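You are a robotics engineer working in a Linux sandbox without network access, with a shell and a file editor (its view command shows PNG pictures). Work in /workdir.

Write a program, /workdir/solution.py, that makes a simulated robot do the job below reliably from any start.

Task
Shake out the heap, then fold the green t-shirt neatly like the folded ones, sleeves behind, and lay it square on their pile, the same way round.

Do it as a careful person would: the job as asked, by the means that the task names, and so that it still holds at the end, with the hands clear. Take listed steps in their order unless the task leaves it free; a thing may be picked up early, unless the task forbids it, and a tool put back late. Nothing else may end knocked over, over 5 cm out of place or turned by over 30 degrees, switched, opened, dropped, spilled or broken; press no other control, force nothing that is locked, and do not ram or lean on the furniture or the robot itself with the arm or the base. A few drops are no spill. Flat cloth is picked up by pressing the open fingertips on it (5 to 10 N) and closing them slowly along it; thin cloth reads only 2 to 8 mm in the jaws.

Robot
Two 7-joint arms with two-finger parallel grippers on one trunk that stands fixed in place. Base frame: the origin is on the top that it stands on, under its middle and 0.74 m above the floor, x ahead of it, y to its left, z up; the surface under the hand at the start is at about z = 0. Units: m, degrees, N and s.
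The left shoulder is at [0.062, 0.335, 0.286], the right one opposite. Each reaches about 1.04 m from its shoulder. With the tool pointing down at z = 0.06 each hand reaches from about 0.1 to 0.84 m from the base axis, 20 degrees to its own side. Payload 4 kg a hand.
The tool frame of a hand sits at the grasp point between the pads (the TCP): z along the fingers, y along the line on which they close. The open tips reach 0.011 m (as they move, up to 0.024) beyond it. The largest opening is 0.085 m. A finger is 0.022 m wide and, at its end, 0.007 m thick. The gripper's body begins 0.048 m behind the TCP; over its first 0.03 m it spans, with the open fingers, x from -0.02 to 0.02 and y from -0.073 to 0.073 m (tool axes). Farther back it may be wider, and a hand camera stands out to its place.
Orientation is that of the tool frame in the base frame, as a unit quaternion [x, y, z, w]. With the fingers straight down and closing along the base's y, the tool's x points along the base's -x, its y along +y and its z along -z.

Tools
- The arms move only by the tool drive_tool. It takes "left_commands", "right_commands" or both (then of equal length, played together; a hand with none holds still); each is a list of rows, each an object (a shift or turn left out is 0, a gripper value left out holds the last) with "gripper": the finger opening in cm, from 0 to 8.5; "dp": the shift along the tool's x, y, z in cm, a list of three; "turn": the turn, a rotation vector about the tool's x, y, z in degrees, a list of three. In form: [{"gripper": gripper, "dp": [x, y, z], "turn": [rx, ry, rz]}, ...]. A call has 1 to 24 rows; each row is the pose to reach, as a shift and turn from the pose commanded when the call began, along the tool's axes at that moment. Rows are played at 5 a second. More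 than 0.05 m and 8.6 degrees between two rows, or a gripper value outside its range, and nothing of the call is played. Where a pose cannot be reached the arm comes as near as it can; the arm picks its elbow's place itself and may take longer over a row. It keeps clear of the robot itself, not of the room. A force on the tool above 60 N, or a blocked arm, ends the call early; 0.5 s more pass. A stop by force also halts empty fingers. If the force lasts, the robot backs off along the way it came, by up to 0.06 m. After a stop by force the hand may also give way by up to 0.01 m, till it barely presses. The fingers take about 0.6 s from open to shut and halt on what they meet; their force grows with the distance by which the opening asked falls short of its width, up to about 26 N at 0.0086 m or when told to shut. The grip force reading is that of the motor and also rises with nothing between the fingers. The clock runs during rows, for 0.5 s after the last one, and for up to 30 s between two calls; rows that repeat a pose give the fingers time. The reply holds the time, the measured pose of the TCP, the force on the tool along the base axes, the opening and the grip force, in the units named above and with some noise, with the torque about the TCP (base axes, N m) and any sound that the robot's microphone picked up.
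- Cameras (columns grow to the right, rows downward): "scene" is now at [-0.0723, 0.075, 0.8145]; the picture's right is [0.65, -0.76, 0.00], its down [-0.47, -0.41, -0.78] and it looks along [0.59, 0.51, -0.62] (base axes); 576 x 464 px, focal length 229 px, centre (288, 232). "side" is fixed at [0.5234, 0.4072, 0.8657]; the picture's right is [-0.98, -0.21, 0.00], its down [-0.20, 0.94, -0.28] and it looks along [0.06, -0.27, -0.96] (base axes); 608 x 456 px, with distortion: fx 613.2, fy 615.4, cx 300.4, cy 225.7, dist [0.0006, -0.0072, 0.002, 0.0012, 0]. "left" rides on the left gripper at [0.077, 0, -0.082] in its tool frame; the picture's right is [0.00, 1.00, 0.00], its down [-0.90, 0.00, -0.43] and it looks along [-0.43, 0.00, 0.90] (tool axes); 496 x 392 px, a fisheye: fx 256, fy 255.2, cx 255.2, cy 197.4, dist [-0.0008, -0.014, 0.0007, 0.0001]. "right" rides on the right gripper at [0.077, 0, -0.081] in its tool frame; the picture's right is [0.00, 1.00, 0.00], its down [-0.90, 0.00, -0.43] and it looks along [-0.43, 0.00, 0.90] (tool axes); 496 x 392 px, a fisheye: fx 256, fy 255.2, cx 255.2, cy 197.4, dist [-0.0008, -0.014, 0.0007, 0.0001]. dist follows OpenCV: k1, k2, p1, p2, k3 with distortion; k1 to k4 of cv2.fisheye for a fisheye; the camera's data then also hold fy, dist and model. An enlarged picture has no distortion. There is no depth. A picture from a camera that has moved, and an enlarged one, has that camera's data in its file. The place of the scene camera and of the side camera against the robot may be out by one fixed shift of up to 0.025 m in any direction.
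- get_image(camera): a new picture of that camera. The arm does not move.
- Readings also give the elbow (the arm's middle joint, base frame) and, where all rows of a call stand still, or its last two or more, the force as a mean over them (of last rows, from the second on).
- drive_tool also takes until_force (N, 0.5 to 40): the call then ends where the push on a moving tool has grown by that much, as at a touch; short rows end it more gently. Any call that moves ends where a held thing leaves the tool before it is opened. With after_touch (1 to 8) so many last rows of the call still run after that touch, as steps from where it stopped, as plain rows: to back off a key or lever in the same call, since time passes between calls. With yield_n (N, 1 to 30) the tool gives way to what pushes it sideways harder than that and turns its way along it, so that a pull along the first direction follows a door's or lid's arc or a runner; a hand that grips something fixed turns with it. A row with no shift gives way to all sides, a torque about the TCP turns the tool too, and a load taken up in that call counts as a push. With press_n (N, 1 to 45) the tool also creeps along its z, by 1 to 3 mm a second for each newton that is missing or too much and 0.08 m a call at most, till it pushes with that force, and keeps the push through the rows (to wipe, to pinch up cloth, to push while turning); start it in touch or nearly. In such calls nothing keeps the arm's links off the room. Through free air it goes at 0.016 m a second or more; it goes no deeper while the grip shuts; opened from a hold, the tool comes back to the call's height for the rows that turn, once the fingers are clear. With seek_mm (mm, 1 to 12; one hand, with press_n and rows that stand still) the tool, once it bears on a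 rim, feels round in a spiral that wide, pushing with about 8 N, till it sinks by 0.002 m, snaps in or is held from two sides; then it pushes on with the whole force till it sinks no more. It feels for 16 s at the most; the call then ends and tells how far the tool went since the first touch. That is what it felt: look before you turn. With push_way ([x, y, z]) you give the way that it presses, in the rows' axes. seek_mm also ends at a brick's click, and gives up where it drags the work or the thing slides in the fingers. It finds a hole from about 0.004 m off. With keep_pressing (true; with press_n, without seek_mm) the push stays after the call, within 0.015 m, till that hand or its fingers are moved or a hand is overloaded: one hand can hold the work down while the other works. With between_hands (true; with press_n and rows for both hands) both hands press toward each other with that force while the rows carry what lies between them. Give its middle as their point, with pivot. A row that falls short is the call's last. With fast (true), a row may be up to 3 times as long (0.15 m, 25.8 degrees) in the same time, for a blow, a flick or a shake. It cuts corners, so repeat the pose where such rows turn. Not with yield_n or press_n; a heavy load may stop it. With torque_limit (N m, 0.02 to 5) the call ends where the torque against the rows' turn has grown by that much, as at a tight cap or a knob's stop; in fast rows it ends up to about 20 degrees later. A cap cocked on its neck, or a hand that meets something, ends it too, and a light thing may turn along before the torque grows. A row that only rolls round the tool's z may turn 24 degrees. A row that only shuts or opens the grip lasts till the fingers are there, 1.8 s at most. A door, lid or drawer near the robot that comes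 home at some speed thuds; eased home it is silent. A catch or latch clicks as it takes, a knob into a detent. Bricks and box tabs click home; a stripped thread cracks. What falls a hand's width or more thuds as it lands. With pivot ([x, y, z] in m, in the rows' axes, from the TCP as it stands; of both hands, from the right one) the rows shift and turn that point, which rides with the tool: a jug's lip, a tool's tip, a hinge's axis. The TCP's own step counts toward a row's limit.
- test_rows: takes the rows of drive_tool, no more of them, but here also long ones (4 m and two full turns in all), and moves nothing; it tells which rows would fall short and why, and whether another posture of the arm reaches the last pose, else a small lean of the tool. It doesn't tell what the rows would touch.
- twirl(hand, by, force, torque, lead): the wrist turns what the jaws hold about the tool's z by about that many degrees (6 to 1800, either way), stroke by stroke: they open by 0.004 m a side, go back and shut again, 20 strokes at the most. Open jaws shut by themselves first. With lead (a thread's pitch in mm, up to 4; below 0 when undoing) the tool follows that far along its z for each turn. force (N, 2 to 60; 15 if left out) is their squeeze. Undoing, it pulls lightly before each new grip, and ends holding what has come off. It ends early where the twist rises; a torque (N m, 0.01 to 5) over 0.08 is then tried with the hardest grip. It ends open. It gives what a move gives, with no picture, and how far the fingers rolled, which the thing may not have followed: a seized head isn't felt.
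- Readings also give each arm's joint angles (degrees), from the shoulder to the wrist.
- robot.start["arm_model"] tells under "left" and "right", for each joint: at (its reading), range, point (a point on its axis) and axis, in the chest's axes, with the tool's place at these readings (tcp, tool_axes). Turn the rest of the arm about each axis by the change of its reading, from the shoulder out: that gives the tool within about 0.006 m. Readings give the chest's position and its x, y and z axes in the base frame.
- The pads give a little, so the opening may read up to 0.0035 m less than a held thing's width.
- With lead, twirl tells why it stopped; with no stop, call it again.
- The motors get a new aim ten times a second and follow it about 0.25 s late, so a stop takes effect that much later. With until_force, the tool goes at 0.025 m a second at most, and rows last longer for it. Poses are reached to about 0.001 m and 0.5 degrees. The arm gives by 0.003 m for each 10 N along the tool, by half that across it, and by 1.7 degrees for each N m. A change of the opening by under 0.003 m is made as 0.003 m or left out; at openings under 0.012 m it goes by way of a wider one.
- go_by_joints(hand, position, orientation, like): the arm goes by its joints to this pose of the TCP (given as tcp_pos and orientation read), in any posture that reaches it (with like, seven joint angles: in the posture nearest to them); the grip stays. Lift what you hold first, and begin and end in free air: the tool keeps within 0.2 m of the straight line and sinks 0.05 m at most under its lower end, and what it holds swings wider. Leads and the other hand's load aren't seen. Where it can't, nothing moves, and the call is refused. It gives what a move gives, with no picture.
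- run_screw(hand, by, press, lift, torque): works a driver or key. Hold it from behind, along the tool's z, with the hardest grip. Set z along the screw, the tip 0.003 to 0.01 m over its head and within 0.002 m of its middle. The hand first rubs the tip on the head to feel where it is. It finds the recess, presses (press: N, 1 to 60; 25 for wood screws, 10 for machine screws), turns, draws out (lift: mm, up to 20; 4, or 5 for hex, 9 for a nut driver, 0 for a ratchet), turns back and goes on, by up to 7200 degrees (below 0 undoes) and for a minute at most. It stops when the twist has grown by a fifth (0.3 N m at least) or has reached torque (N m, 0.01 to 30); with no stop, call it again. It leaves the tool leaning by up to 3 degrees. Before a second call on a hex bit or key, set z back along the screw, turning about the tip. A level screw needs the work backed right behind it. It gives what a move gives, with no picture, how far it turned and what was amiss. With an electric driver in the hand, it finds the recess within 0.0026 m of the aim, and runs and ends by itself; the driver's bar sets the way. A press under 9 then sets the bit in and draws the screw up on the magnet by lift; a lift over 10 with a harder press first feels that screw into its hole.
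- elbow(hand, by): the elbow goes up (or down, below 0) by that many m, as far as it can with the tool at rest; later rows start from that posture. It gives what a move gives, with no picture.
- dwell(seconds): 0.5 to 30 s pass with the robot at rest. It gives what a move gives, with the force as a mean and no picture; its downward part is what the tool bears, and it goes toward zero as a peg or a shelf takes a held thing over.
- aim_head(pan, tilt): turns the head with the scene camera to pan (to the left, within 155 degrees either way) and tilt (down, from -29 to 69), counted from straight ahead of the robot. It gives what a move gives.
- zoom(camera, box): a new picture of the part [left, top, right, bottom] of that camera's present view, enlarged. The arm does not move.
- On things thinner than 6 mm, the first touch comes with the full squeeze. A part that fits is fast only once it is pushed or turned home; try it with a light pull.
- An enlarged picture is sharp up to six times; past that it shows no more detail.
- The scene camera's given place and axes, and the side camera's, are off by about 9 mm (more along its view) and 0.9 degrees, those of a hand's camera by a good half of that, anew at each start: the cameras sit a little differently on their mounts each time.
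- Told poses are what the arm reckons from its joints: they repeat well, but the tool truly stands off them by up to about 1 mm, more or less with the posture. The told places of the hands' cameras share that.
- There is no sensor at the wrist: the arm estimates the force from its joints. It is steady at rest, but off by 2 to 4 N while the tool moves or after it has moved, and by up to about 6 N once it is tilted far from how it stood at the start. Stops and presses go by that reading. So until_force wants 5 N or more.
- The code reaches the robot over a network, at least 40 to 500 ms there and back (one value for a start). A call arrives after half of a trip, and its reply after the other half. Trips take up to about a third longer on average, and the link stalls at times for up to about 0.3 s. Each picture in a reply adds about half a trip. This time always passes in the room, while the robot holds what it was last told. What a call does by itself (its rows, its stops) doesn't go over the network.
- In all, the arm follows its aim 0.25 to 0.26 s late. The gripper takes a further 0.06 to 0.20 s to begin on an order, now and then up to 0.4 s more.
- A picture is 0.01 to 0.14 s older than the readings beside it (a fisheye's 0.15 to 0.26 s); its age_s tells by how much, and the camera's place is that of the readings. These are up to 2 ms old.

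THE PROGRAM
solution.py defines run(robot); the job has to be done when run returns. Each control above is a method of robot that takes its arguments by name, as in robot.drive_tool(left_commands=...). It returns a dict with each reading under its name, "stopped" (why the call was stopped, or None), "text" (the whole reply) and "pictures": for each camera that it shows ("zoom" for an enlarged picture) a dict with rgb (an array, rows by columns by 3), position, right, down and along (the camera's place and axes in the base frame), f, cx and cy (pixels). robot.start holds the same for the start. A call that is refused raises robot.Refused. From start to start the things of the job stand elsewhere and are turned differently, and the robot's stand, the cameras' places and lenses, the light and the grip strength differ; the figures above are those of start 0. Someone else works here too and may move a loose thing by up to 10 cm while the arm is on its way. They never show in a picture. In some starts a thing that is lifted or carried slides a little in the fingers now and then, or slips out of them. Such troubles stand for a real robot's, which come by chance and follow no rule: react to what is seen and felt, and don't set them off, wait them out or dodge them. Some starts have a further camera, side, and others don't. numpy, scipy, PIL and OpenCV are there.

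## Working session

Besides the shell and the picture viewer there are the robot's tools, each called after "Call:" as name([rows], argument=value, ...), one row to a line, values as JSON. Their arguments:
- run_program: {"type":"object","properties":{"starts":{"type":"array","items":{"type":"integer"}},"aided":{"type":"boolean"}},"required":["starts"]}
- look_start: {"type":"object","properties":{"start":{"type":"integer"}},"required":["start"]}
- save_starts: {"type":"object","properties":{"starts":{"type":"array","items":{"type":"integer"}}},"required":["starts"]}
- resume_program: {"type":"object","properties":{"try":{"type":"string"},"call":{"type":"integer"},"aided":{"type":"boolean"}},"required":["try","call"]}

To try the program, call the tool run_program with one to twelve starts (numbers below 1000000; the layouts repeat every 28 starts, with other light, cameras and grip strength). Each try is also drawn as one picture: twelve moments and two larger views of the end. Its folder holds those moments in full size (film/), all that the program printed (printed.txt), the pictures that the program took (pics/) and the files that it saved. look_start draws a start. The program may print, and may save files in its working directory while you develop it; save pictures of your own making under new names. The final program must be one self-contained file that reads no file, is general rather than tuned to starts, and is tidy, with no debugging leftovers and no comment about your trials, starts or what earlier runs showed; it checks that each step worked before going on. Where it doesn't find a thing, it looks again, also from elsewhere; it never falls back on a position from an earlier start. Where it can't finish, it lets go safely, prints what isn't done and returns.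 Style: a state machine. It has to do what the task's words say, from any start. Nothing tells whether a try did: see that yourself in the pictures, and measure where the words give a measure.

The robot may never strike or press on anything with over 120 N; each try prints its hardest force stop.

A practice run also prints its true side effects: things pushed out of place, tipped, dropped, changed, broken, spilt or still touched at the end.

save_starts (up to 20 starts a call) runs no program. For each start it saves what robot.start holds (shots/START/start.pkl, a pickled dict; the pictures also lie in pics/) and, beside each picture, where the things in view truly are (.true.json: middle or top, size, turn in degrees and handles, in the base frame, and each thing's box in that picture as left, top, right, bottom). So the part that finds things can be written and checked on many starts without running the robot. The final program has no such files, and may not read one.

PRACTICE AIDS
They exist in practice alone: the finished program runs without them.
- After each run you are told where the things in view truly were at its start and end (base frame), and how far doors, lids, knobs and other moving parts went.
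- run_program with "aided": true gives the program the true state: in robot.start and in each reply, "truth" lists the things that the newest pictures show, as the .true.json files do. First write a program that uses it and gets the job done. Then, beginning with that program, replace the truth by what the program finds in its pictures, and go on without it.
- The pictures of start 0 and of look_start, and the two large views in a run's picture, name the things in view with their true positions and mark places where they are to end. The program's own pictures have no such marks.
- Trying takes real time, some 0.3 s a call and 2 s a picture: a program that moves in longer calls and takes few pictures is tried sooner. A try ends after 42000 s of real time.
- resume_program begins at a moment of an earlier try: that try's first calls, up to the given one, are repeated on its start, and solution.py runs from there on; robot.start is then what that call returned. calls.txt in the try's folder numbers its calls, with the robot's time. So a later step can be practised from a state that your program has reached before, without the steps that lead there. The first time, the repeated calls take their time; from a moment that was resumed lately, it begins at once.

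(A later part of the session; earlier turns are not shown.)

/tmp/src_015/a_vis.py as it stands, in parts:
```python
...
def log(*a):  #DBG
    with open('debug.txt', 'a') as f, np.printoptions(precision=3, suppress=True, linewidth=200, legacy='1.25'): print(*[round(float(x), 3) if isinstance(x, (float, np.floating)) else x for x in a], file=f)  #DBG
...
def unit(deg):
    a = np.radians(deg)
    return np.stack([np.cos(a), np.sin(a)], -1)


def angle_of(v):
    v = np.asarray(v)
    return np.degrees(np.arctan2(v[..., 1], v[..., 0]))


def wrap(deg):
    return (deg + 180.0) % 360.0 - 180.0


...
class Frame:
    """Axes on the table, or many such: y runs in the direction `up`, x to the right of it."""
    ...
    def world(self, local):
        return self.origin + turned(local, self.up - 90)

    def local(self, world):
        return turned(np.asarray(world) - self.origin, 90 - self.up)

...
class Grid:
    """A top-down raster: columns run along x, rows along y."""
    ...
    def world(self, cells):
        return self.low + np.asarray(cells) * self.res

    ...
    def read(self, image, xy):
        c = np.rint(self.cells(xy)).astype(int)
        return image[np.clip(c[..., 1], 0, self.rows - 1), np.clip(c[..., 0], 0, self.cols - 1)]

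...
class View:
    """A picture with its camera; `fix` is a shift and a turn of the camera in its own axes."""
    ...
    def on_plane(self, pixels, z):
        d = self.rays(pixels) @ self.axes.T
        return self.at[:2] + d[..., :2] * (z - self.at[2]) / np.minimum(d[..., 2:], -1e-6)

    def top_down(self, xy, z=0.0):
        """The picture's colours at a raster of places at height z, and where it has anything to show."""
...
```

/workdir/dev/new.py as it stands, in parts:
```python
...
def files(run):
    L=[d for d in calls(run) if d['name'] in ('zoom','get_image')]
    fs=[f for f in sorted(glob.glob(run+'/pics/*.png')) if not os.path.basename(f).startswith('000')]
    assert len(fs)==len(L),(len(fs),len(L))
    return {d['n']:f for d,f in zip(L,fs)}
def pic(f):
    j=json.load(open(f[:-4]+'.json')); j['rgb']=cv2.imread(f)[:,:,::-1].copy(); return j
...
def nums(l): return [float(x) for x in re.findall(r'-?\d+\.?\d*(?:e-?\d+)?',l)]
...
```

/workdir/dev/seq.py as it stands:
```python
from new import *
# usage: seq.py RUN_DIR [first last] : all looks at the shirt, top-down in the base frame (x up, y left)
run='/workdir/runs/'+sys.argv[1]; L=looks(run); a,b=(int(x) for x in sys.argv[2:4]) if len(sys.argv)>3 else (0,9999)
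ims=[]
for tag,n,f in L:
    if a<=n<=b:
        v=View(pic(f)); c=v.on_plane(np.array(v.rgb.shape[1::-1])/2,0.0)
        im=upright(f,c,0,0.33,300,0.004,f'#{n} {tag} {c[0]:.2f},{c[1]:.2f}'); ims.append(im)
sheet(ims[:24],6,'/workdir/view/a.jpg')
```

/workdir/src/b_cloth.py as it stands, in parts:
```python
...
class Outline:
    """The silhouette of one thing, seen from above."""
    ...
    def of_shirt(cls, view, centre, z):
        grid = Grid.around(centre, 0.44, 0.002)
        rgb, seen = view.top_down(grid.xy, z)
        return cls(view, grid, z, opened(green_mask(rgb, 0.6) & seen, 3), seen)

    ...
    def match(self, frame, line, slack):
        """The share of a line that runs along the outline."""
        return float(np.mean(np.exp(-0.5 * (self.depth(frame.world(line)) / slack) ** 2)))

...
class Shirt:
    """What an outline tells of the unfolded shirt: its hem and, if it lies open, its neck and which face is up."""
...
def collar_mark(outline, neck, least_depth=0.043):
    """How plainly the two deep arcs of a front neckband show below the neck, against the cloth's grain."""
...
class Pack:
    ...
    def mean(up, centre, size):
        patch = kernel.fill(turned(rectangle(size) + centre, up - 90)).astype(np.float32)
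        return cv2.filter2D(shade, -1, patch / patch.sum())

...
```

View /workdir/view/a.jpg

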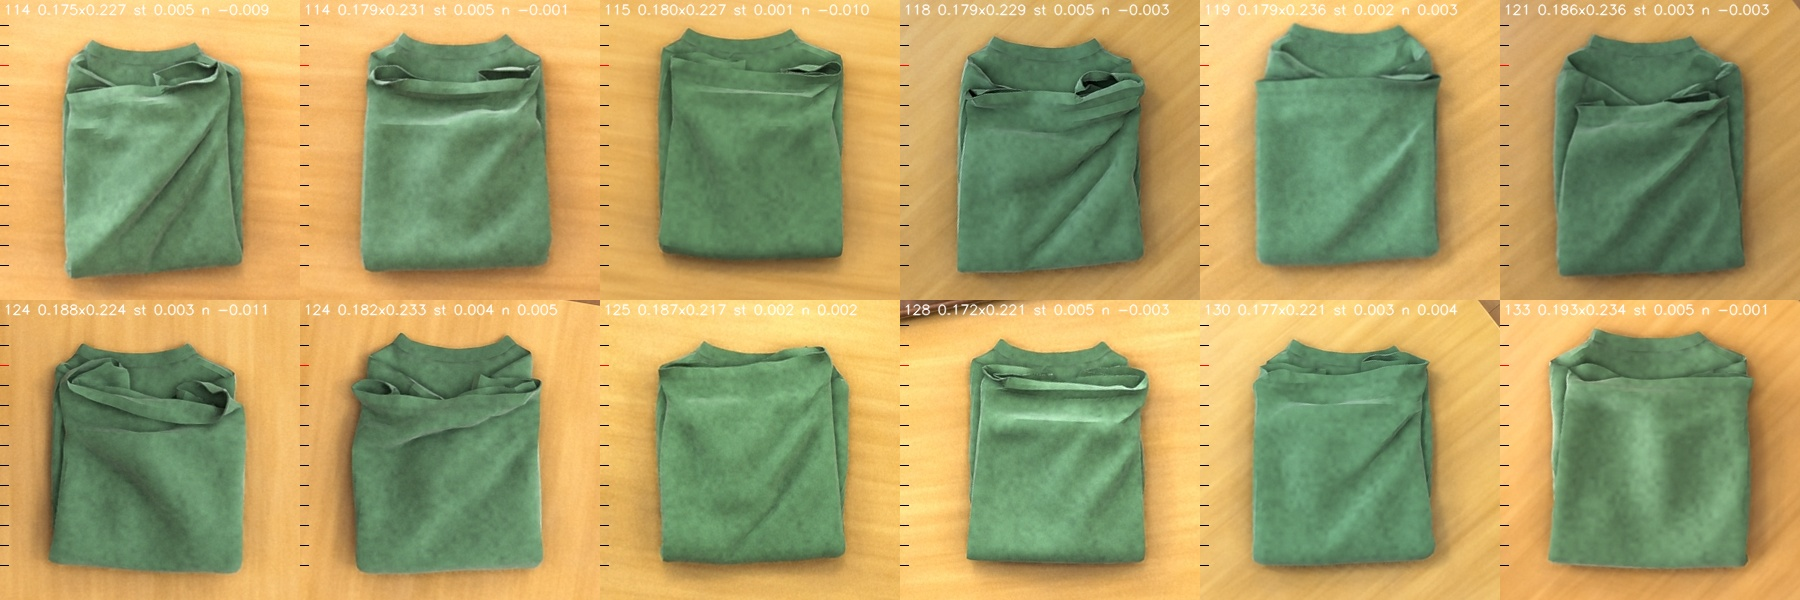

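```bash
cd /workdir && cat > dev/skew.py <<'EOF'
from new import *
R=[]
for run in sorted(glob.glob('/workdir/runs/01[3-9]_*')):
    txt=open(run+'/debug.txt').read().split('\n'); state=None; n=0
    for k,l in enumerate(txt):
        if l.startswith('STATE'): state=l.split()[1]
        if l.startswith('STATE fold_hem'): n=0
        if l.startswith('PACK') and state=='inspect_pack': p=nums(l); fr=Frame(p[:2],p[2])
        if l.startswith('pinch') and state=='stack':
            P={h:np.array(nums(b)) for h,b in re.findall(r"'(left|right)': array\((.*?)\)",l)}; n+=1
        if l.startswith('RESULT') and n==1:
            n+=1
            a,b=fr.local(P['left'][:2]),fr.local(P['right'][:2]); r=nums(l)
            R.append((wrap(angle_of(b-a)),(a[0]+b[0])/2,(a[1]+b[1])/2,p[6],*r[2:5],r[8],r[6]-p[4]))
            print(os.path.basename(run),'slant %5.1f mid %6.3f %6.3f neck %6.3f | err %6.3f %6.3f %5.1f neck %.3f grow %.3f'%R[-1])
R=np.array(R); print('angle fit',np.polyfit(R[:,0],R[:,6],1),np.corrcoef(R[:,0],R[:,6])[0,1],'x fit',np.polyfit(R[:,0],R[:,4],1),np.corrcoef(R[:,0],R[:,4])[0,1], R[:,4:7].mean(0),R[:,4:7].std(0))
EOF
python3 dev/skew.py
```

```text
013_start57 slant   1.6 mid -0.000  0.013 neck  0.939 | err  0.027  0.060   0.0 neck 0.006 grow -0.229
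013_start58 slant   2.5 mid  0.001  0.018 neck  0.954 | err  0.036  0.030   0.0 neck 0.006 grow -0.226
013_start60 slant   1.1 mid  0.001  0.010 neck  0.945 | err  0.027  0.030   0.0 neck 0.012 grow -0.222
013_start62 slant  -0.7 mid  0.000  0.011 neck  0.951 | err  0.027  0.060   0.0 neck 0.007 grow -0.230
013_start70 slant   1.2 mid  0.001  0.014 neck  0.962 | err  0.036  0.030   0.0 neck 0.009 grow -0.238
013_start72 slant   1.9 mid  0.000  0.015 neck  0.949 | err  0.036  0.060   0.0 neck 0.005 grow -0.246
013_start73 slant   0.2 mid  0.002  0.015 neck  0.949 | err  0.036  0.030   0.0 neck 0.011 grow -0.235
013_start74 slant   2.0 mid  0.001  0.010 neck  0.939 | err  0.027  0.060   0.0 neck 0.010 grow -0.219
014_start102 slant  -2.1 mid -0.001  0.015 neck -0.002 | err -0.003  0.002   0.9 neck 0.001 grow 0.009
014_start104 slant  -0.9 mid -0.001  0.014 neck -0.004 | err -0.002  0.004   2.0 neck 0.009 grow 0.006
014_start105 slant   0.7 mid  0.001  0.015 neck  0.004 | err -0.004  0.007   2.1 neck 0.011 grow 0.013
014_start107 slant   2.2 mid -0.001  0.013 neck -0.006 | err -0.009  0.001   3.0 neck 0.006 grow 0.007
014_start108 slant   0.9 mid  0.002  0.014 neck  0.006 | err -0.009  0.004   3.4 neck 0.002 grow 0.010
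014_start111 slant   1.1 mid -0.000  0.013 neck  0.004 | err -0.005  0.000   2.0 neck 0.001 grow 0.006
014_start84 slant  -0.6 mid -0.003  0.013 neck -0.000 | err  0.001  0.006  -2.6 neck 0.012 grow 0.013
014_start85 slant  -2.8 mid  0.000  0.015 neck -0.002 | err  0.003  0.002   0.5 neck 0.008 grow 0.013
014_start91 slant   1.7 mid  0.000  0.015 neck -0.006 | err -0.003  0.001   1.0 neck 0.010 grow 0.007
014_start94 slant  -0.5 mid  0.001  0.014 neck  0.001 | err -0.000 -0.001  -0.1 neck 0.005 grow 0.014
015_start114 slant   3.6 mid -0.001  0.017 neck -0.005 | err -0.009 -0.002   8.0 neck 0.011 grow 0.019
015_start114 slant   1.7 mid -0.001  0.017 neck  0.004 | err -0.004  0.006   2.4 neck 0.013 grow 0.020
015_start115 slant  -1.9 mid -0.000  0.013 neck -0.011 | err  0.003  0.005   0.9 neck 0.015 grow 0.021
015_start118 slant   4.1 mid  0.001  0.020 neck -0.003 | err -0.001  0.009  -2.1 neck 0.017 grow 0.014
015_start119 slant   2.8 mid  0.001  0.017 neck  0.002 | err -0.006  0.005  -0.4 neck 0.003 grow 0.016
015_start121 slant   2.8 mid  0.001  0.016 neck -0.005 | err  0.002  0.006  -0.1 neck 0.010 grow 0.014
015_start124 slant  -3.1 mid -0.000  0.020 neck -0.011 | err  0.003  0.002  -0.8 neck 0.017 grow 0.008
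015_start124 slant   2.1 mid  0.002  0.018 neck  0.006 | err -0.004  0.001   5.9 neck 0.017 grow 0.015
015_start125 slant   2.3 mid  0.001  0.014 neck  0.004 | err  0.001  0.005  -3.1 neck 0.016 grow 0.018
015_start128 slant  -0.1 mid -0.000  0.013 neck -0.005 | err -0.002  0.002  -0.7 neck 0.003 grow 0.012
015_start130 slant   2.2 mid  0.001  0.014 neck  0.003 | err -0.001  0.007   0.9 neck 0.006 grow 0.011
015_start133 slant  -0.8 mid -0.001  0.015 neck -0.001 | err -0.002  0.009  -1.8 neck 0.006 grow 0.015
angle fit [0.26597386 0.49024964] 0.21516335218323418 x fit [0.00031632 0.00643588] 0.03736839300938762 [0.0067     0.0147     0.71233333] [0.01545995 0.02001358 2.25766681]
```

```bash
cd /workdir && python3 dev/seq.py 015_start114 160 470 && cp view/a.jpg view/b.jpg && python3 dev/seq.py 015_start114 440 720 && cp view/a.jpg view/c.jpg && python3 - <<'EOF'
import pickle
for r in pickle.load(open('/tmp/pstat.pkl','rb')):
    if r['w']<0.001 and r['state']!='fold_hem' and r['run'][-3:]!='117':
        print(r['run'],r['state'],r['n'],r['h'][0],'w %.1f op %.0f close %4.1f edge %5.1f tilt %4.1f>%4.1f z %4.1f>%4.1f fz %4.1f>%4.1f ff %2.0f dt %.1f j6 %3.0f'%(r['w']*1e3,r['op']*1e3,r['close'],r['edge'],r['tilt0'],r['tilt'],r['z0']*1e3,r['z']*1e3,r['fz0'],r['fz'],r['ff'],r['dt'],r['j6']))
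EOF
python3 dev/pin.py 015 spread,shake_out,fetch bad
```

```text
014_start106 shake_out 37 r w 0.0 op 51 close  0.0 edge   0.0 tilt -0.1> 0.0 z  7.2> 4.5 fz  1.7> 6.8 ff 27 dt 3.2 j6  58
014_start91 fold_side 94 r w 0.0 op 45 close -0.0 edge -18.0 tilt  0.0>-0.1 z  9.7> 4.9 fz  0.8>-0.1 ff 30 dt 2.4 j6  22
014_start91 fold_side 106 r w 0.0 op 50 close -0.0 edge -18.0 tilt  0.0> 0.1 z  9.0> 1.3 fz -0.1> 2.5 ff 31 dt 2.1 j6  22
014_start91 fold_side 118 r w 0.0 op 55 close -0.0 edge -24.0 tilt -0.1>-0.3 z 10.8> 5.3 fz  1.0> 6.9 ff 31 dt 2.9 j6  28
014_start91 fold_side 130 r w 0.0 op 55 close  0.0 edge -24.0 tilt -0.2> 0.2 z 11.1> 5.3 fz  0.6> 2.6 ff 30 dt 2.3 j6  28
014_start91 fetch 304 r w 0.0 op 51 close  0.0 edge   0.0 tilt -0.0> 0.0 z 54.0>45.9 fz  0.5> 0.3 ff 31 dt 1.9 j6  47
014_start91 fetch 315 l w 0.0 op 51 close  0.0 edge   0.0 tilt  0.2>-0.0 z 53.3>48.1 fz  0.7> 1.1 ff 31 dt 2.1 j6  29
014_start91 fetch 326 r w 0.0 op 51 close  0.0 edge   0.0 tilt  0.1> 0.0 z 52.7>46.9 fz  2.2> 1.8 ff 29 dt 2.1 j6  47
014_start91 fetch 338 r w 0.0 op 51 close  0.0 edge   0.0 tilt -0.2>-0.3 z 53.2>47.5 fz  1.8> 1.7 ff 31 dt 2.1 j6  47
014_start91 fetch 350 r w 0.0 op 51 close  0.0 edge   0.0 tilt -0.1>-0.1 z 53.8>48.5 fz  2.8> 2.5 ff 31 dt 2.2 j6  47
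014_start91 fetch 362 r w 0.0 op 51 close  0.0 edge   0.0 tilt -0.2>-0.2 z 53.6>49.6 fz  2.3> 1.7 ff 30 dt 1.9 j6  48
014_start91 fetch 374 r w 0.0 op 51 close  0.0 edge   0.0 tilt -0.3>-0.3 z 53.6>47.8 fz  1.3> 0.4 ff 29 dt 2.1 j6  47
014_start91 fetch 386 r w 0.0 op 51 close  0.0 edge   0.0 tilt -0.1> 0.3 z 53.3>47.6 fz  1.7> 0.7 ff 31 dt 2.1 j6  47
015_start114 spread 227 l w 0.0 op 35 close  0.0 edge  -6.0 tilt -0.0>-0.1 z  7.7> 2.7 fz  3.1> 8.3 ff 25 dt 3.0 j6  21
015_start114 spread 312 l w 0.0 op 40 close -0.0 edge -24.0 tilt -0.3>-0.3 z 11.0> 6.7 fz  2.2> 3.8 ff 25 dt 2.4 j6  20
015_start114 spread 327 l w 0.0 op 45 close  0.0 edge -24.0 tilt -0.5> 0.0 z 11.3> 8.7 fz  3.9> 3.8 ff 22 dt 2.0 j6  20
015_start114 shake_out 520 l w 0.0 op 51 close -0.0 edge -18.0 tilt  0.2> 0.3 z 10.1> 5.5 fz  3.3> 6.5 ff 22 dt 6.2 j6  23
015_start114 shake_out 535 l w 0.0 op 51 close -0.0 edge -12.0 tilt  0.1>-0.0 z  8.7> 4.5 fz  4.9> 5.0 ff 24 dt 2.4 j6  17
015_start114 shake_out 565 l w 0.0 op 51 close  0.0 edge -18.0 tilt -0.1>-0.0 z  9.3> 6.0 fz  4.3> 5.8 ff 25 dt 2.8 j6  25
015_start124 shake_out 207 l w 0.0 op 51 close  0.0 edge   0.0 tilt  0.1>-0.3 z 13.8> 4.1 fz  5.3> 0.9 ff 19 dt 2.5 j6  18
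```

View /workdir/view/a.jpg

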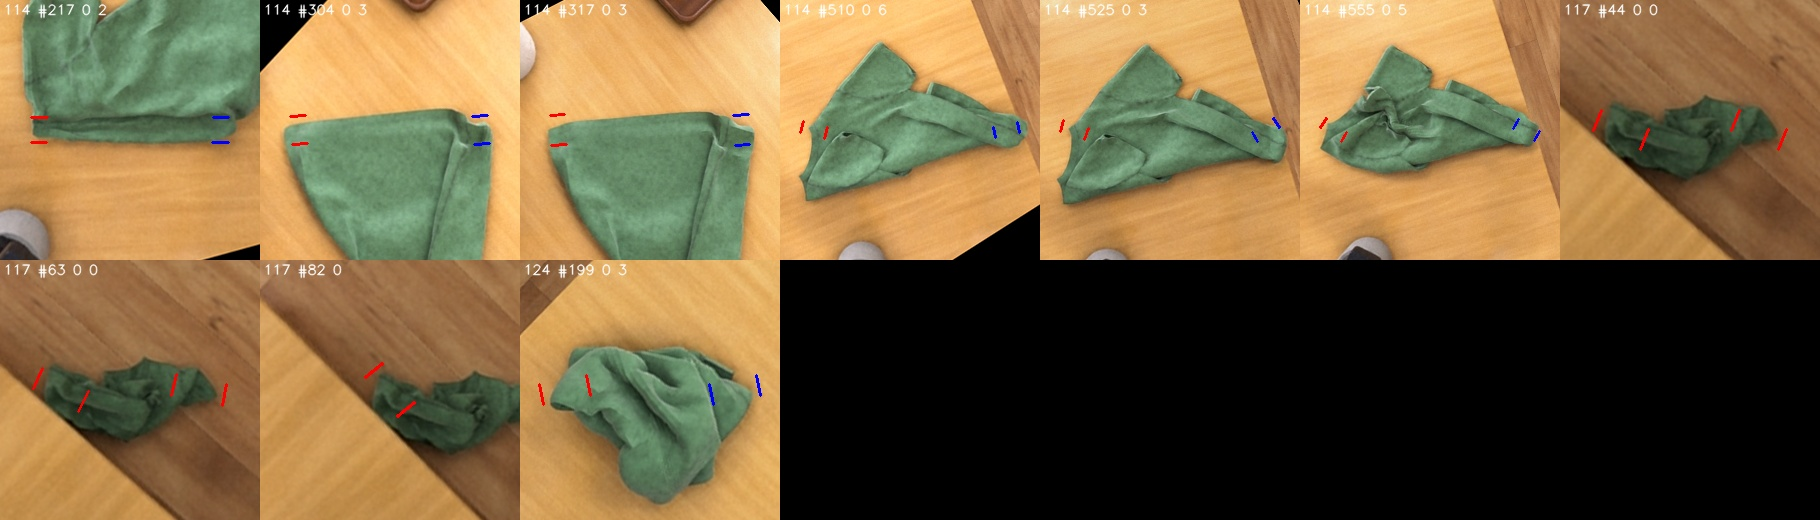

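View /workdir/view/b.jpg

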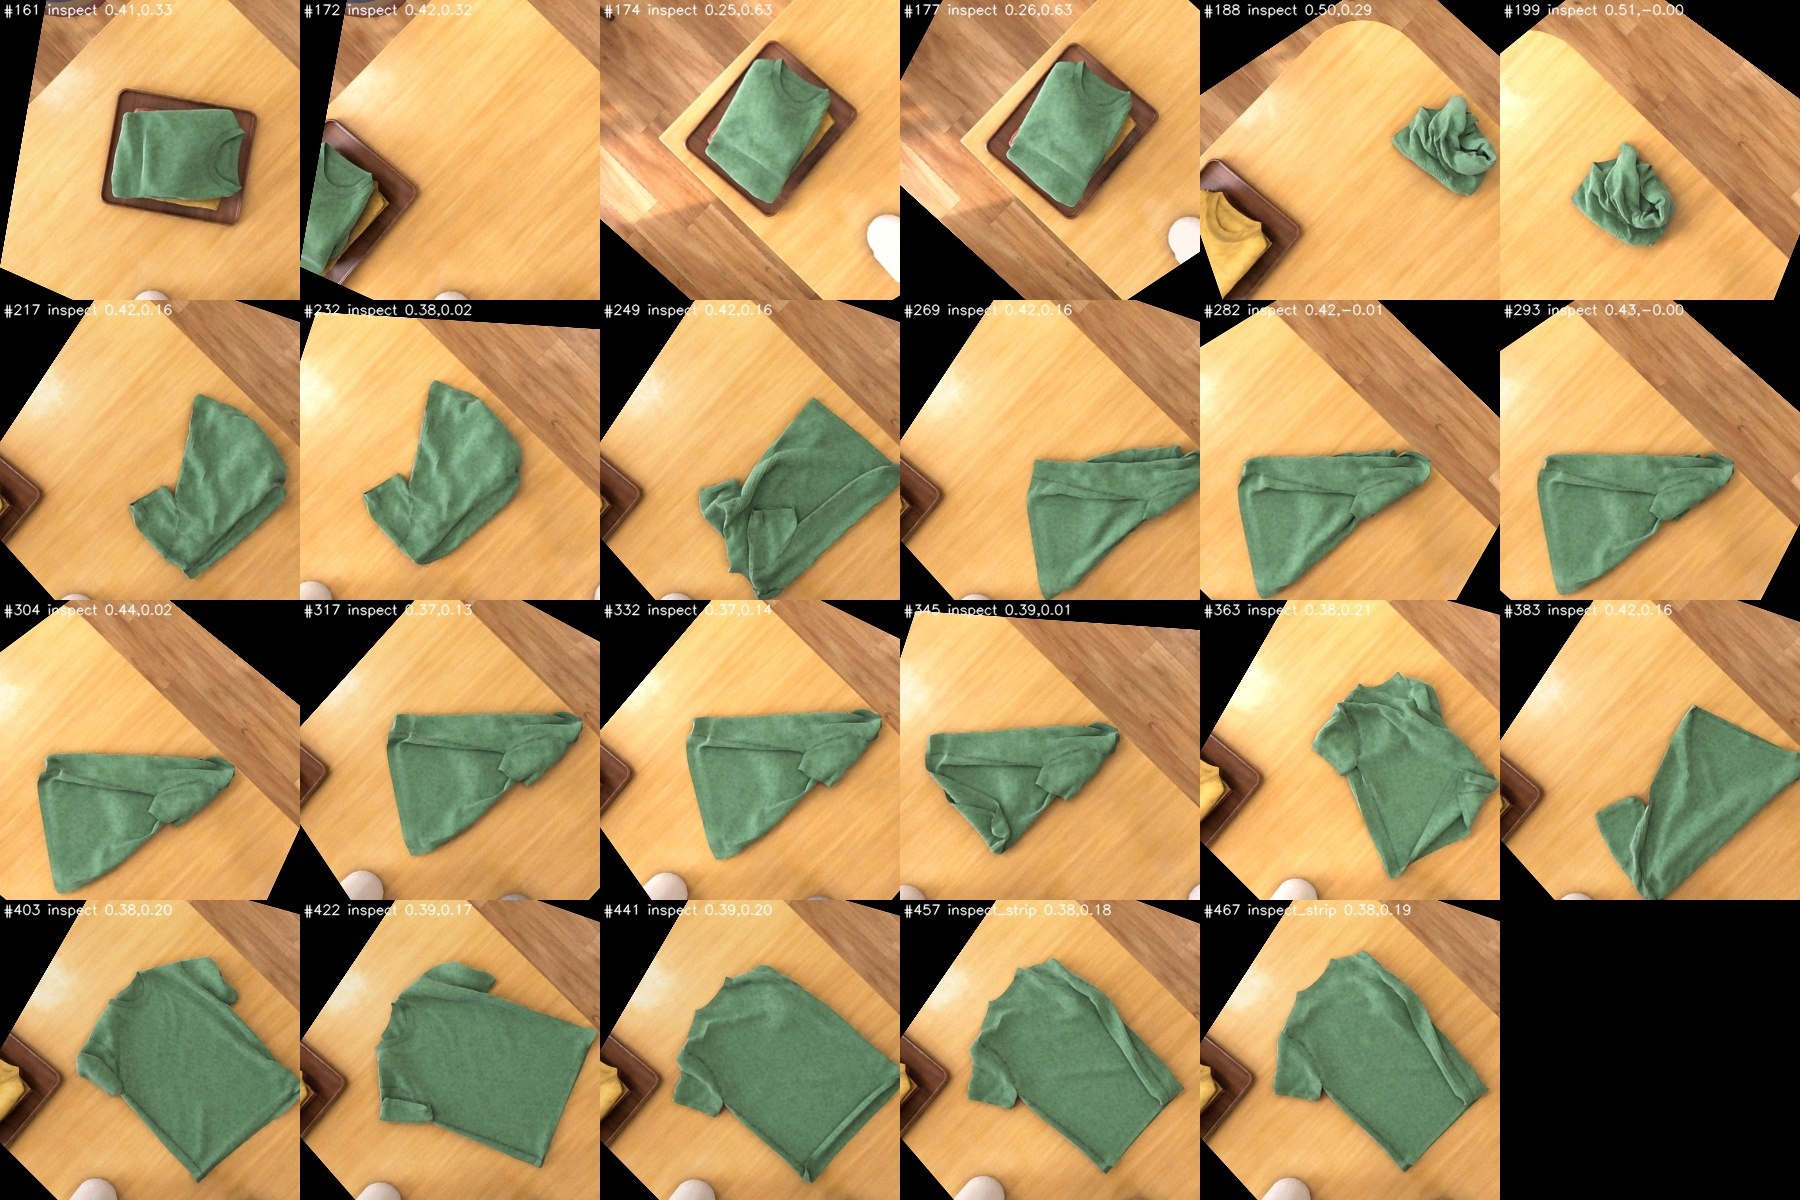

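View /workdir/view/c.jpg

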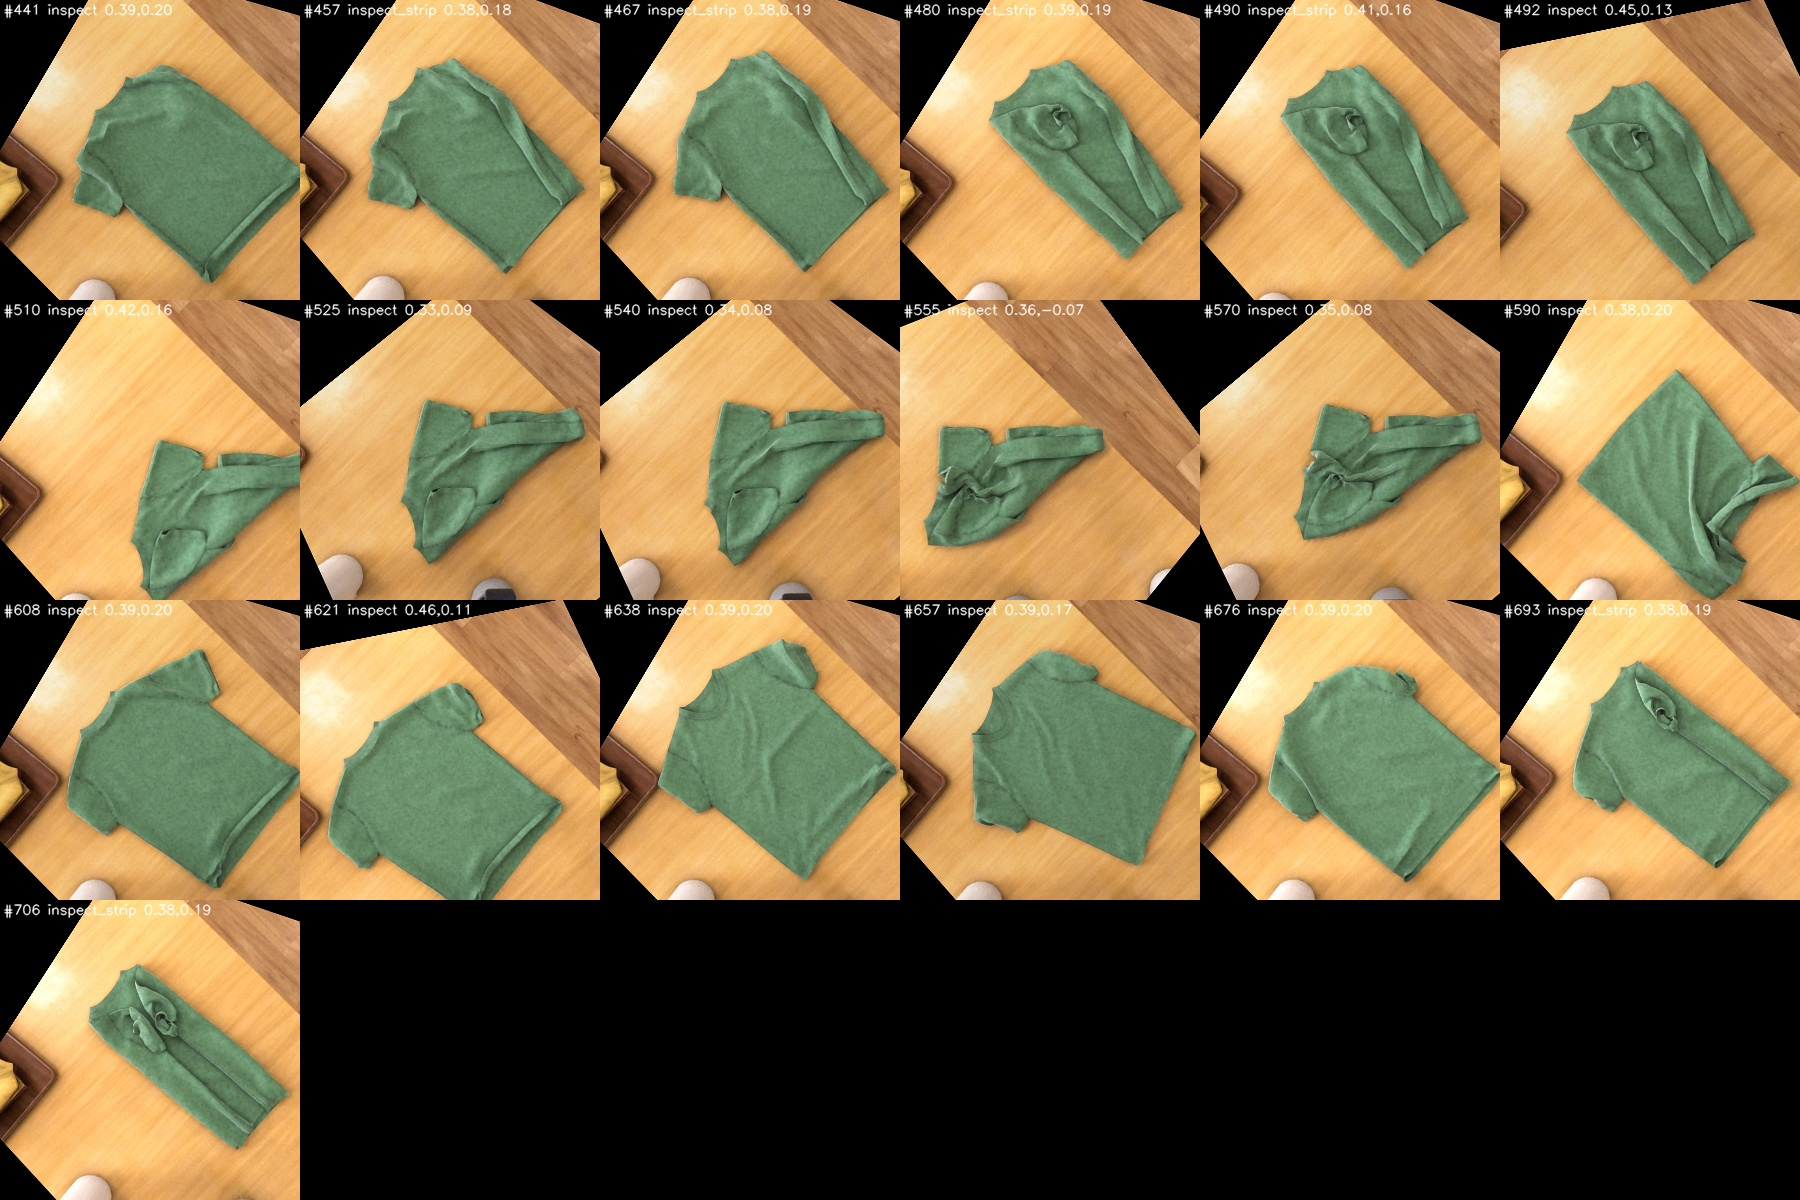

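```bash
cd /workdir && cat dev/necks2.py; cat > dev/sleeves.py <<'EOF'
from new import *
import b_cloth; b_cloth.log=lambda *a: None
import pickle
out=[]
for run in sorted(glob.glob('/workdir/runs/01[3-9]_*')):
    F=files(run); txt=open(run+'/debug.txt').read().split('\n')
    for k,l in enumerate(txt):
        m=re.match(r'LOOK inspect call (\d+) area (\S+) True',l)
        if m and float(m.group(2))>0.1:
            n=int(m.group(1)); v=View(pic(F[n])); c=v.on_plane(np.array(v.rgb.shape[1::-1])/2,0.0)
            o=Outline.of_shirt(v,c,0.004); o=Outline.of_shirt(v,o.centre,0.004); s=Shirt(o)
            if not s.lies_open: continue
            nxt=next(x.split()[1] for x in txt[k:] if x.startswith('STATE'))
            loc=s.axis.local(o.points); loc=loc[np.abs(loc[:,1]-s.length+0.12)<0.08]
            neck=o.neck(s.hem)[0]; mark=collar_mark(o,neck)
            out.append((run,n,F[n],neck.origin,neck.up,mark,nxt))
            if nxt=='fold_side': print(os.path.basename(run),n,'smooth',s.smooth,'sleeves %.3f %.3f area %.3f mark %.2f'%(-loc[:,0].min(),loc[:,0].max(),o.area,mark))
pickle.dump(out,open('/tmp/necks3.pkl','wb'))
EOF
python3 dev/sleeves.py
```

```text
from new import *
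import pickle
out=[]
for b in sys.argv[1:]:
  for run in runs(b):
    txt=open(run+'/debug.txt').read().split('\n'); F=files(run)
    for k,l in enumerate(txt):
        m=re.match(r'LOOK inspect call (\d+)',l)
        if m and txt[k+1].startswith('SHIRT'):
            out.append((b,run.split('start')[-1],int(m.group(1)),F[int(m.group(1))]))
data=[]
for b,s,n,f in out:
    v=View(pic(f)); c=v.on_plane(np.array(v.rgb.shape[1::-1])/2,0.0); o=Outline.of_shirt(v,c,0.004)
    if not o.whole: continue
    sh=Shirt(o); neck=o.neck(sh.hem)[0]
    data.append(dict(b=b,s=s,n=n,f=f,c=c,open=sh.lies_open,hem=sh.shows_hem,neck=(neck.origin,neck.up),hemf=(sh.hem.origin,sh.hem.up),mark=collar_mark(o,neck) if sh.lies_open else 0))
pickle.dump(data,open('/tmp/inspects.pkl','wb')); print(len(data),sum(d['open'] for d in data))
ims=[]
for d in sorted([d for d in data if d['open']],key=lambda d:d['mark']):
    fr=Frame(*d['neck']); im=upright(d['f'],fr.world((0,-0.04)),fr.up,0.085,170,0.004)
    g=im.astype(np.float32); m=np.median(g[...,1][green_mask(im)]); im=np.clip((g-m)*2.5+130,0,255).astype(np.uint8)[...,1]; im=np.dstack([im]*3)[20:150].copy()
    cv2.putText(im,f"{d['s']}#{d['n']} {d['mark']:.2f}",(2,125),0,0.42,(255,255,0),1,cv2.LINE_AA); ims.append(im)
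sheet(ims,10,'/workdir/view/a.jpg')
013_start56 125 smooth True sleeves 0.235 0.227 area 0.137 mark 0.79
013_start57 124 smooth True sleeves 0.243 0.214 area 0.144 mark 0.86
013_start58 62 smooth True sleeves 0.222 0.233 area 0.142 mark 0.85
013_start60 58 smooth True sleeves 0.250 0.213 area 0.150 mark 0.99
013_start62 54 smooth True sleeves 0.238 0.195 area 0.139 mark 1.00
013_start63 54 smooth True sleeves 0.197 0.244 area 0.143 mark 1.09
013_start66 145 smooth True sleeves 0.228 0.204 area 0.142 mark 0.64
013_start70 70 smooth True sleeves 0.208 0.192 area 0.137 mark 0.73
013_start72 60 smooth True sleeves 0.183 0.240 area 0.135 mark 0.70
013_start73 72 smooth True sleeves 0.236 0.190 area 0.141 mark 0.71
013_start74 54 smooth True sleeves 0.237 0.221 area 0.146 mark 0.94
013_start78 56 smooth True sleeves 0.225 0.198 area 0.138 mark 0.85
014_start100 61 smooth True sleeves 0.185 0.210 area 0.137 mark 0.65
014_start102 55 smooth True sleeves 0.233 0.217 area 0.142 mark 1.01
014_start104 85 smooth True sleeves 0.220 0.213 area 0.143 mark 0.83
014_start105 55 smooth True sleeves 0.184 0.245 area 0.141 mark 0.69
014_start106 126 smooth True sleeves 0.214 0.196 area 0.137 mark 0.58
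014_start107 110 smooth True sleeves 0.246 0.209 area 0.144 mark 0.87
014_start108 139 smooth True sleeves 0.243 0.245 area 0.145 mark 0.69
014_start111 62 smooth True sleeves 0.187 0.232 area 0.138 mark 0.70
014_start84 238 smooth True sleeves 0.246 0.200 area 0.137 mark 1.00
014_start85 58 smooth True sleeves 0.246 0.190 area 0.141 mark 0.78
014_start91 71 smooth True sleeves 0.212 0.227 area 0.142 mark 0.60
014_start91 227 smooth True sleeves 0.203 0.212 area 0.144 mark 0.94
014_start94 142 smooth True sleeves 0.235 0.248 area 0.144 mark 0.85
015_start114 60 smooth True sleeves 0.195 0.214 area 0.143 mark 0.40
015_start114 441 smooth True sleeves 0.226 0.154 area 0.136 mark 0.87
015_start114 676 smooth True sleeves 0.201 0.195 area 0.141 mark 0.78
015_start115 82 smooth True sleeves 0.205 0.201 area 0.137 mark 0.66
015_start118 54 smooth True sleeves 0.244 0.242 area 0.149 mark 0.73
015_start119 55 smooth True sleeves 0.225 0.217 area 0.141 mark 0.81
015_start121 54 smooth True sleeves 0.231 0.192 area 0.137 mark 0.77
015_start124 69 smooth True sleeves 0.238 0.198 area 0.144 mark 0.96
015_start124 310 smooth True sleeves 0.202 0.214 area 0.143 mark 0.87
015_start125 54 smooth True sleeves 0.201 0.218 area 0.140 mark 0.58
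015_start128 57 smooth True sleeves 0.244 0.193 area 0.136 mark 1.14
015_start130 54 smooth True sleeves 0.204 0.198 area 0.140 mark 0.71
015_start133 55 smooth True sleeves 0.238 0.207 area 0.144 mark 0.67
```

```bash
cd /workdir && python3 dev/necks2.py 013 014 015
```

```text
270 70
```

View /workdir/view/a.jpg

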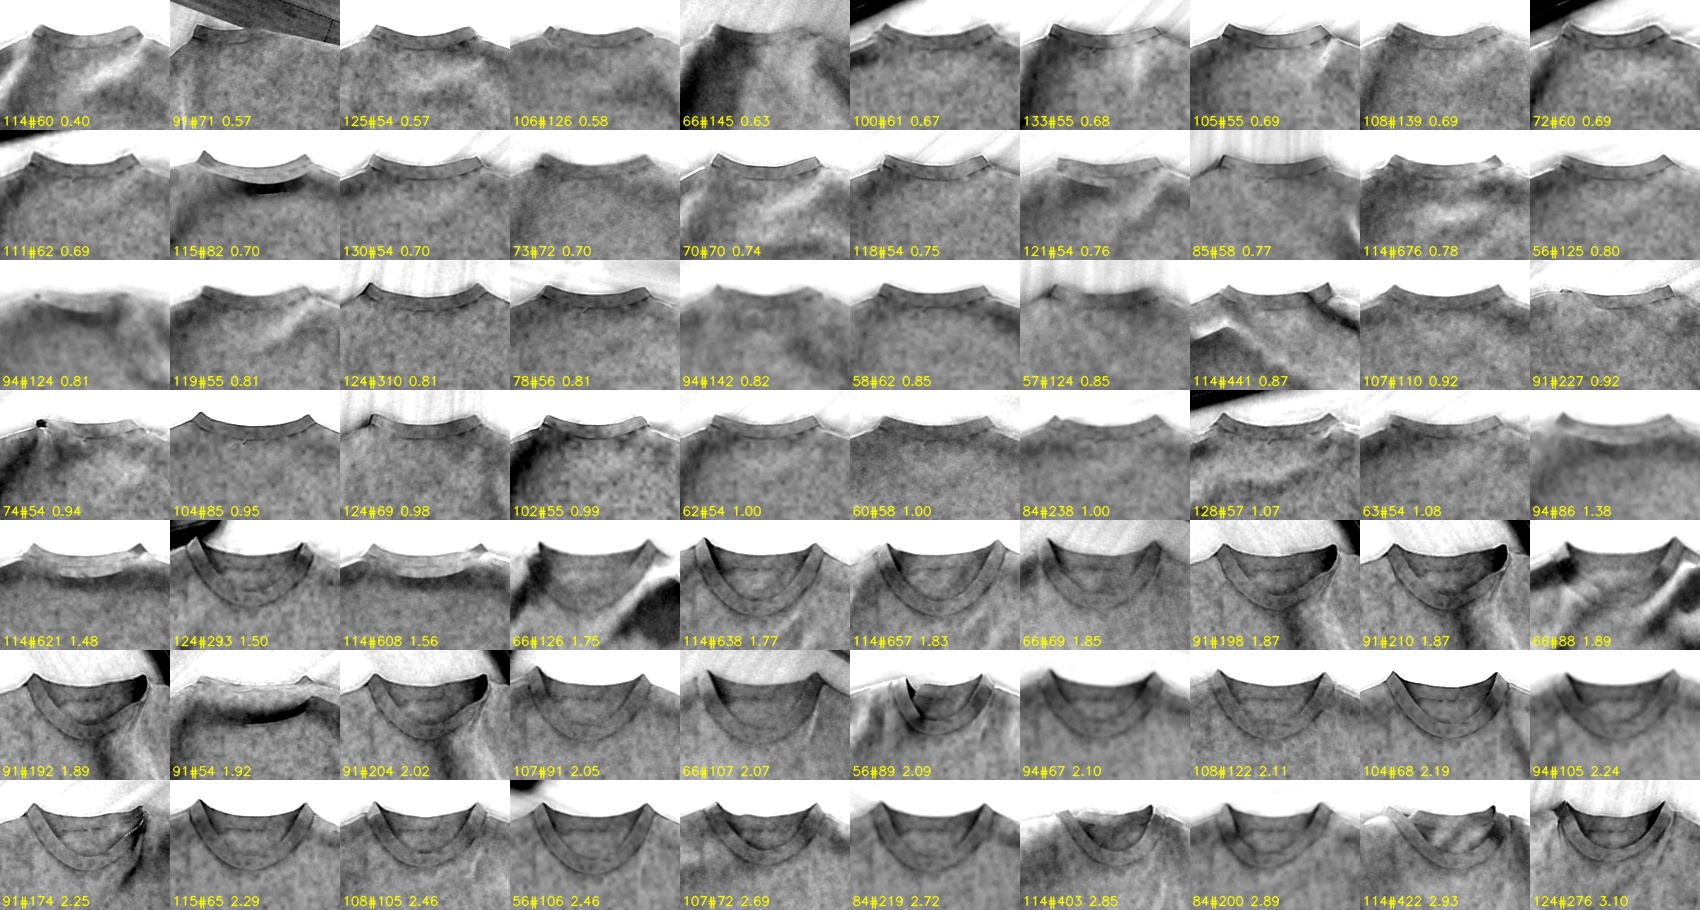

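```bash
cd /workdir && cat > dev/mark3.py <<'EOF'
from new import *
import pickle
D=[d for d in pickle.load(open('/tmp/inspects.pkl','rb')) if d['open']]
for d in D: d['k']=f"{d['s']}#{d['n']}"; d['front']=(d['mark']>1.49 and d['k'] not in('114#608','91#54')); d['v']=View(pic(d['f']))
def marks(d,least=0.043,s0=1.0,s1=4.0,span=65,clip=3,wides=(0.036,0.0521)):
    neck=Frame(*d['neck']); local = Grid((-0.09, -0.1), (0.09, 0.0), 0.001)
    grey = np.log(d['v'].top_down(neck.world(local.xy), 0.004)[0].astype(np.float32).sum(2) + 20)
    dark = cv2.GaussianBlur(grey, (0, 0), s1) - cv2.GaussianBlur(grey, (0, 0), s0)
    dark = np.clip(dark / (1.48 * np.median(np.abs(dark[:60])) + 1e-4), -clip, clip)
    arc, deep = unit(np.linspace(270-span, 270+span, 60)), np.arange(least, 0.0661, 0.001)[:, None, None]
    best=np.zeros(4)
    for shift, wide in itertools.product(np.arange(-0.012, 0.0121, 0.002), np.arange(*wides, 0.002)):
        inner = arc * np.dstack([np.full_like(deep, wide), deep]) + [shift, 0]
        a,b,m=local.read(dark, inner),local.read(dark, inner + 0.0135 * arc),local.read(dark, inner + 0.0068 * arc)
        A,B=a.mean(1),b.mean(1); th=(a+b).reshape(len(a),3,20).mean(2)
        best=np.maximum(best,[(A+B).max(),(2*np.minimum(A,B)).max(),((A+B)/2+np.minimum(A,B)).max(),((A+B)*0.5+th.min(1)*0.5).max()])
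    return best
fr=np.array([d['front'] for d in D]); K=np.array([d['k'] for d in D])
for kw in ({},dict(s1=3.0),dict(s1=2.5,s0=0.8),dict(clip=2),dict(clip=2,s1=3.0),dict(span=72),dict(least=0.047),dict(clip=1.5,s1=3.0)):
    M=np.array([marks(d,**kw) for d in D]); print(kw)
    for j,n in enumerate(('sum','min','mix','thirds')):
        b=np.argsort(-M[~fr,j])[:3]; f=np.argsort(M[fr,j])[:3]
        print('   %-6s'%n,'backs',' '.join('%s %.2f'%(K[~fr][i],M[~fr,j][i]) for i in b),'| fronts',' '.join('%s %.2f'%(K[fr][i],M[fr,j][i]) for i in f),' med %.2f %.2f'%(np.median(M[~fr,j]),np.median(M[fr,j])))
EOF
python3 dev/mark3.py
```

```text
{}
   sum    backs 91#54 1.92 114#608 1.56 114#621 1.48 | fronts 124#293 1.50 66#126 1.75 114#638 1.77  med 0.81 2.10
   min    backs 94#86 0.99 124#69 0.95 63#54 0.95 | fronts 66#126 1.26 66#69 1.40 114#638 1.43  med 0.64 1.88
   mix    backs 91#54 1.13 114#608 1.07 94#86 1.05 | fronts 66#126 1.32 124#293 1.44 66#69 1.46  med 0.69 1.96
   thirds backs 91#54 1.67 114#608 1.30 114#621 1.08 | fronts 66#126 1.40 124#293 1.44 91#198 1.45  med 0.64 1.83
{'s1': 3.0}
   sum    backs 91#54 1.88 114#608 1.47 114#621 1.34 | fronts 124#293 1.40 66#69 1.57 114#638 1.61  med 0.82 1.92
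   min    backs 63#54 0.98 124#69 0.98 84#238 0.92 | fronts 124#293 1.15 66#126 1.19 66#69 1.19  med 0.71 1.68
   mix    backs 91#54 1.20 114#608 1.04 63#54 1.00 | fronts 66#126 1.22 124#293 1.24 66#69 1.28  med 0.75 1.81
   thirds backs 91#54 1.54 114#608 1.22 114#621 1.04 | fronts 91#192 1.32 124#293 1.36 66#69 1.38  med 0.69 1.70
{'s1': 2.5, 's0': 0.8}
   sum    backs 91#54 1.79 114#608 1.40 114#621 1.23 | fronts 66#69 1.34 124#293 1.35 114#657 1.50  med 0.85 1.83
   min    backs 102#55 0.96 63#54 0.94 91#54 0.94 | fronts 124#293 1.07 66#126 1.09 66#69 1.12  med 0.70 1.61
   mix    backs 91#54 1.21 128#57 1.00 114#608 0.98 | fronts 66#126 1.10 66#69 1.15 124#293 1.17  med 0.76 1.68
   thirds backs 91#54 1.41 114#608 1.18 94#86 0.99 | fronts 56#89 1.21 66#69 1.22 91#192 1.25  med 0.69 1.54
{'clip': 2}
   sum    backs 91#54 1.29 114#608 1.27 114#621 1.24 | fronts 124#293 1.27 91#210 1.47 114#638 1.48  med 0.73 1.76
   min    backs 94#86 0.90 124#69 0.86 63#54 0.86 | fronts 124#293 1.19 66#126 1.26 91#192 1.27  med 0.60 1.59
   mix    backs 94#86 0.91 124#69 0.89 63#54 0.89 | fronts 124#293 1.19 66#126 1.28 66#69 1.30  med 0.65 1.66
   thirds backs 91#54 1.23 114#608 1.01 94#86 0.92 | fronts 91#192 1.06 91#210 1.10 91#198 1.16  med 0.62 1.50
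{'clip': 2, 's1': 3.0}
   sum    backs 91#54 1.27 114#608 1.24 114#621 1.18 | fronts 124#293 1.18 114#638 1.30 66#69 1.30  med 0.77 1.64
   min    backs 124#69 0.96 63#54 0.90 102#55 0.85 | fronts 124#293 0.94 66#69 1.03 114#638 1.12  med 0.68 1.41
   mix    backs 124#69 0.96 63#54 0.93 128#57 0.92 | fronts 124#293 1.02 66#69 1.03 114#638 1.12  med 0.71 1.46
   thirds backs 91#54 1.24 114#608 1.04 124#69 0.94 | fronts 91#192 1.01 91#210 1.06 91#204 1.13  med 0.65 1.31
{'span': 72}
   sum    backs 91#54 1.54 114#608 1.34 94#86 1.30 | fronts 124#293 1.57 91#198 1.75 66#126 1.82  med 0.77 2.20
   min    backs 74#54 0.94 114#441 0.91 107#110 0.86 | fronts 66#126 1.35 124#293 1.44 91#198 1.51  med 0.61 1.91
   mix    backs 94#86 1.04 74#54 0.95 114#441 0.93 | fronts 66#126 1.46 124#293 1.47 91#198 1.60  med 0.65 1.98
   thirds backs 91#54 1.30 114#608 1.22 94#86 1.09 | fronts 66#126 1.47 91#192 1.52 124#293 1.52  med 0.63 1.89
{'least': 0.047}
   sum    backs 91#54 1.63 114#621 1.17 128#57 1.02 | fronts 124#293 1.42 56#89 1.61 124#276 1.62  med 0.74 2.01
   min    backs 91#227 0.89 104#85 0.86 94#86 0.84 | fronts 124#293 0.86 114#403 1.03 66#88 1.22  med 0.60 1.84
   mix    backs 91#54 1.13 104#85 0.91 91#227 0.90 | fronts 124#293 1.00 124#276 1.26 114#403 1.30  med 0.64 1.89
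   thirds backs 91#54 1.40 60#58 0.93 104#85 0.86 | fronts 114#403 1.17 56#89 1.23 107#72 1.25  med 0.57 1.66
{'clip': 1.5, 's1': 3.0}
   sum    backs 114#608 1.01 114#621 0.99 91#54 0.99 | fronts 124#293 0.95 114#638 1.04 66#69 1.08  med 0.70 1.34
   min    backs 124#69 0.83 63#54 0.79 102#55 0.79 | fronts 124#293 0.77 66#69 0.81 114#638 0.89  med 0.58 1.13
   mix    backs 124#69 0.85 128#57 0.85 63#54 0.81 | fronts 66#69 0.82 124#293 0.86 114#638 0.91  med 0.61 1.24
   thirds backs 91#54 0.91 124#69 0.85 114#608 0.83 | fronts 91#192 0.79 91#210 0.83 91#204 0.87  med 0.59 1.12
```

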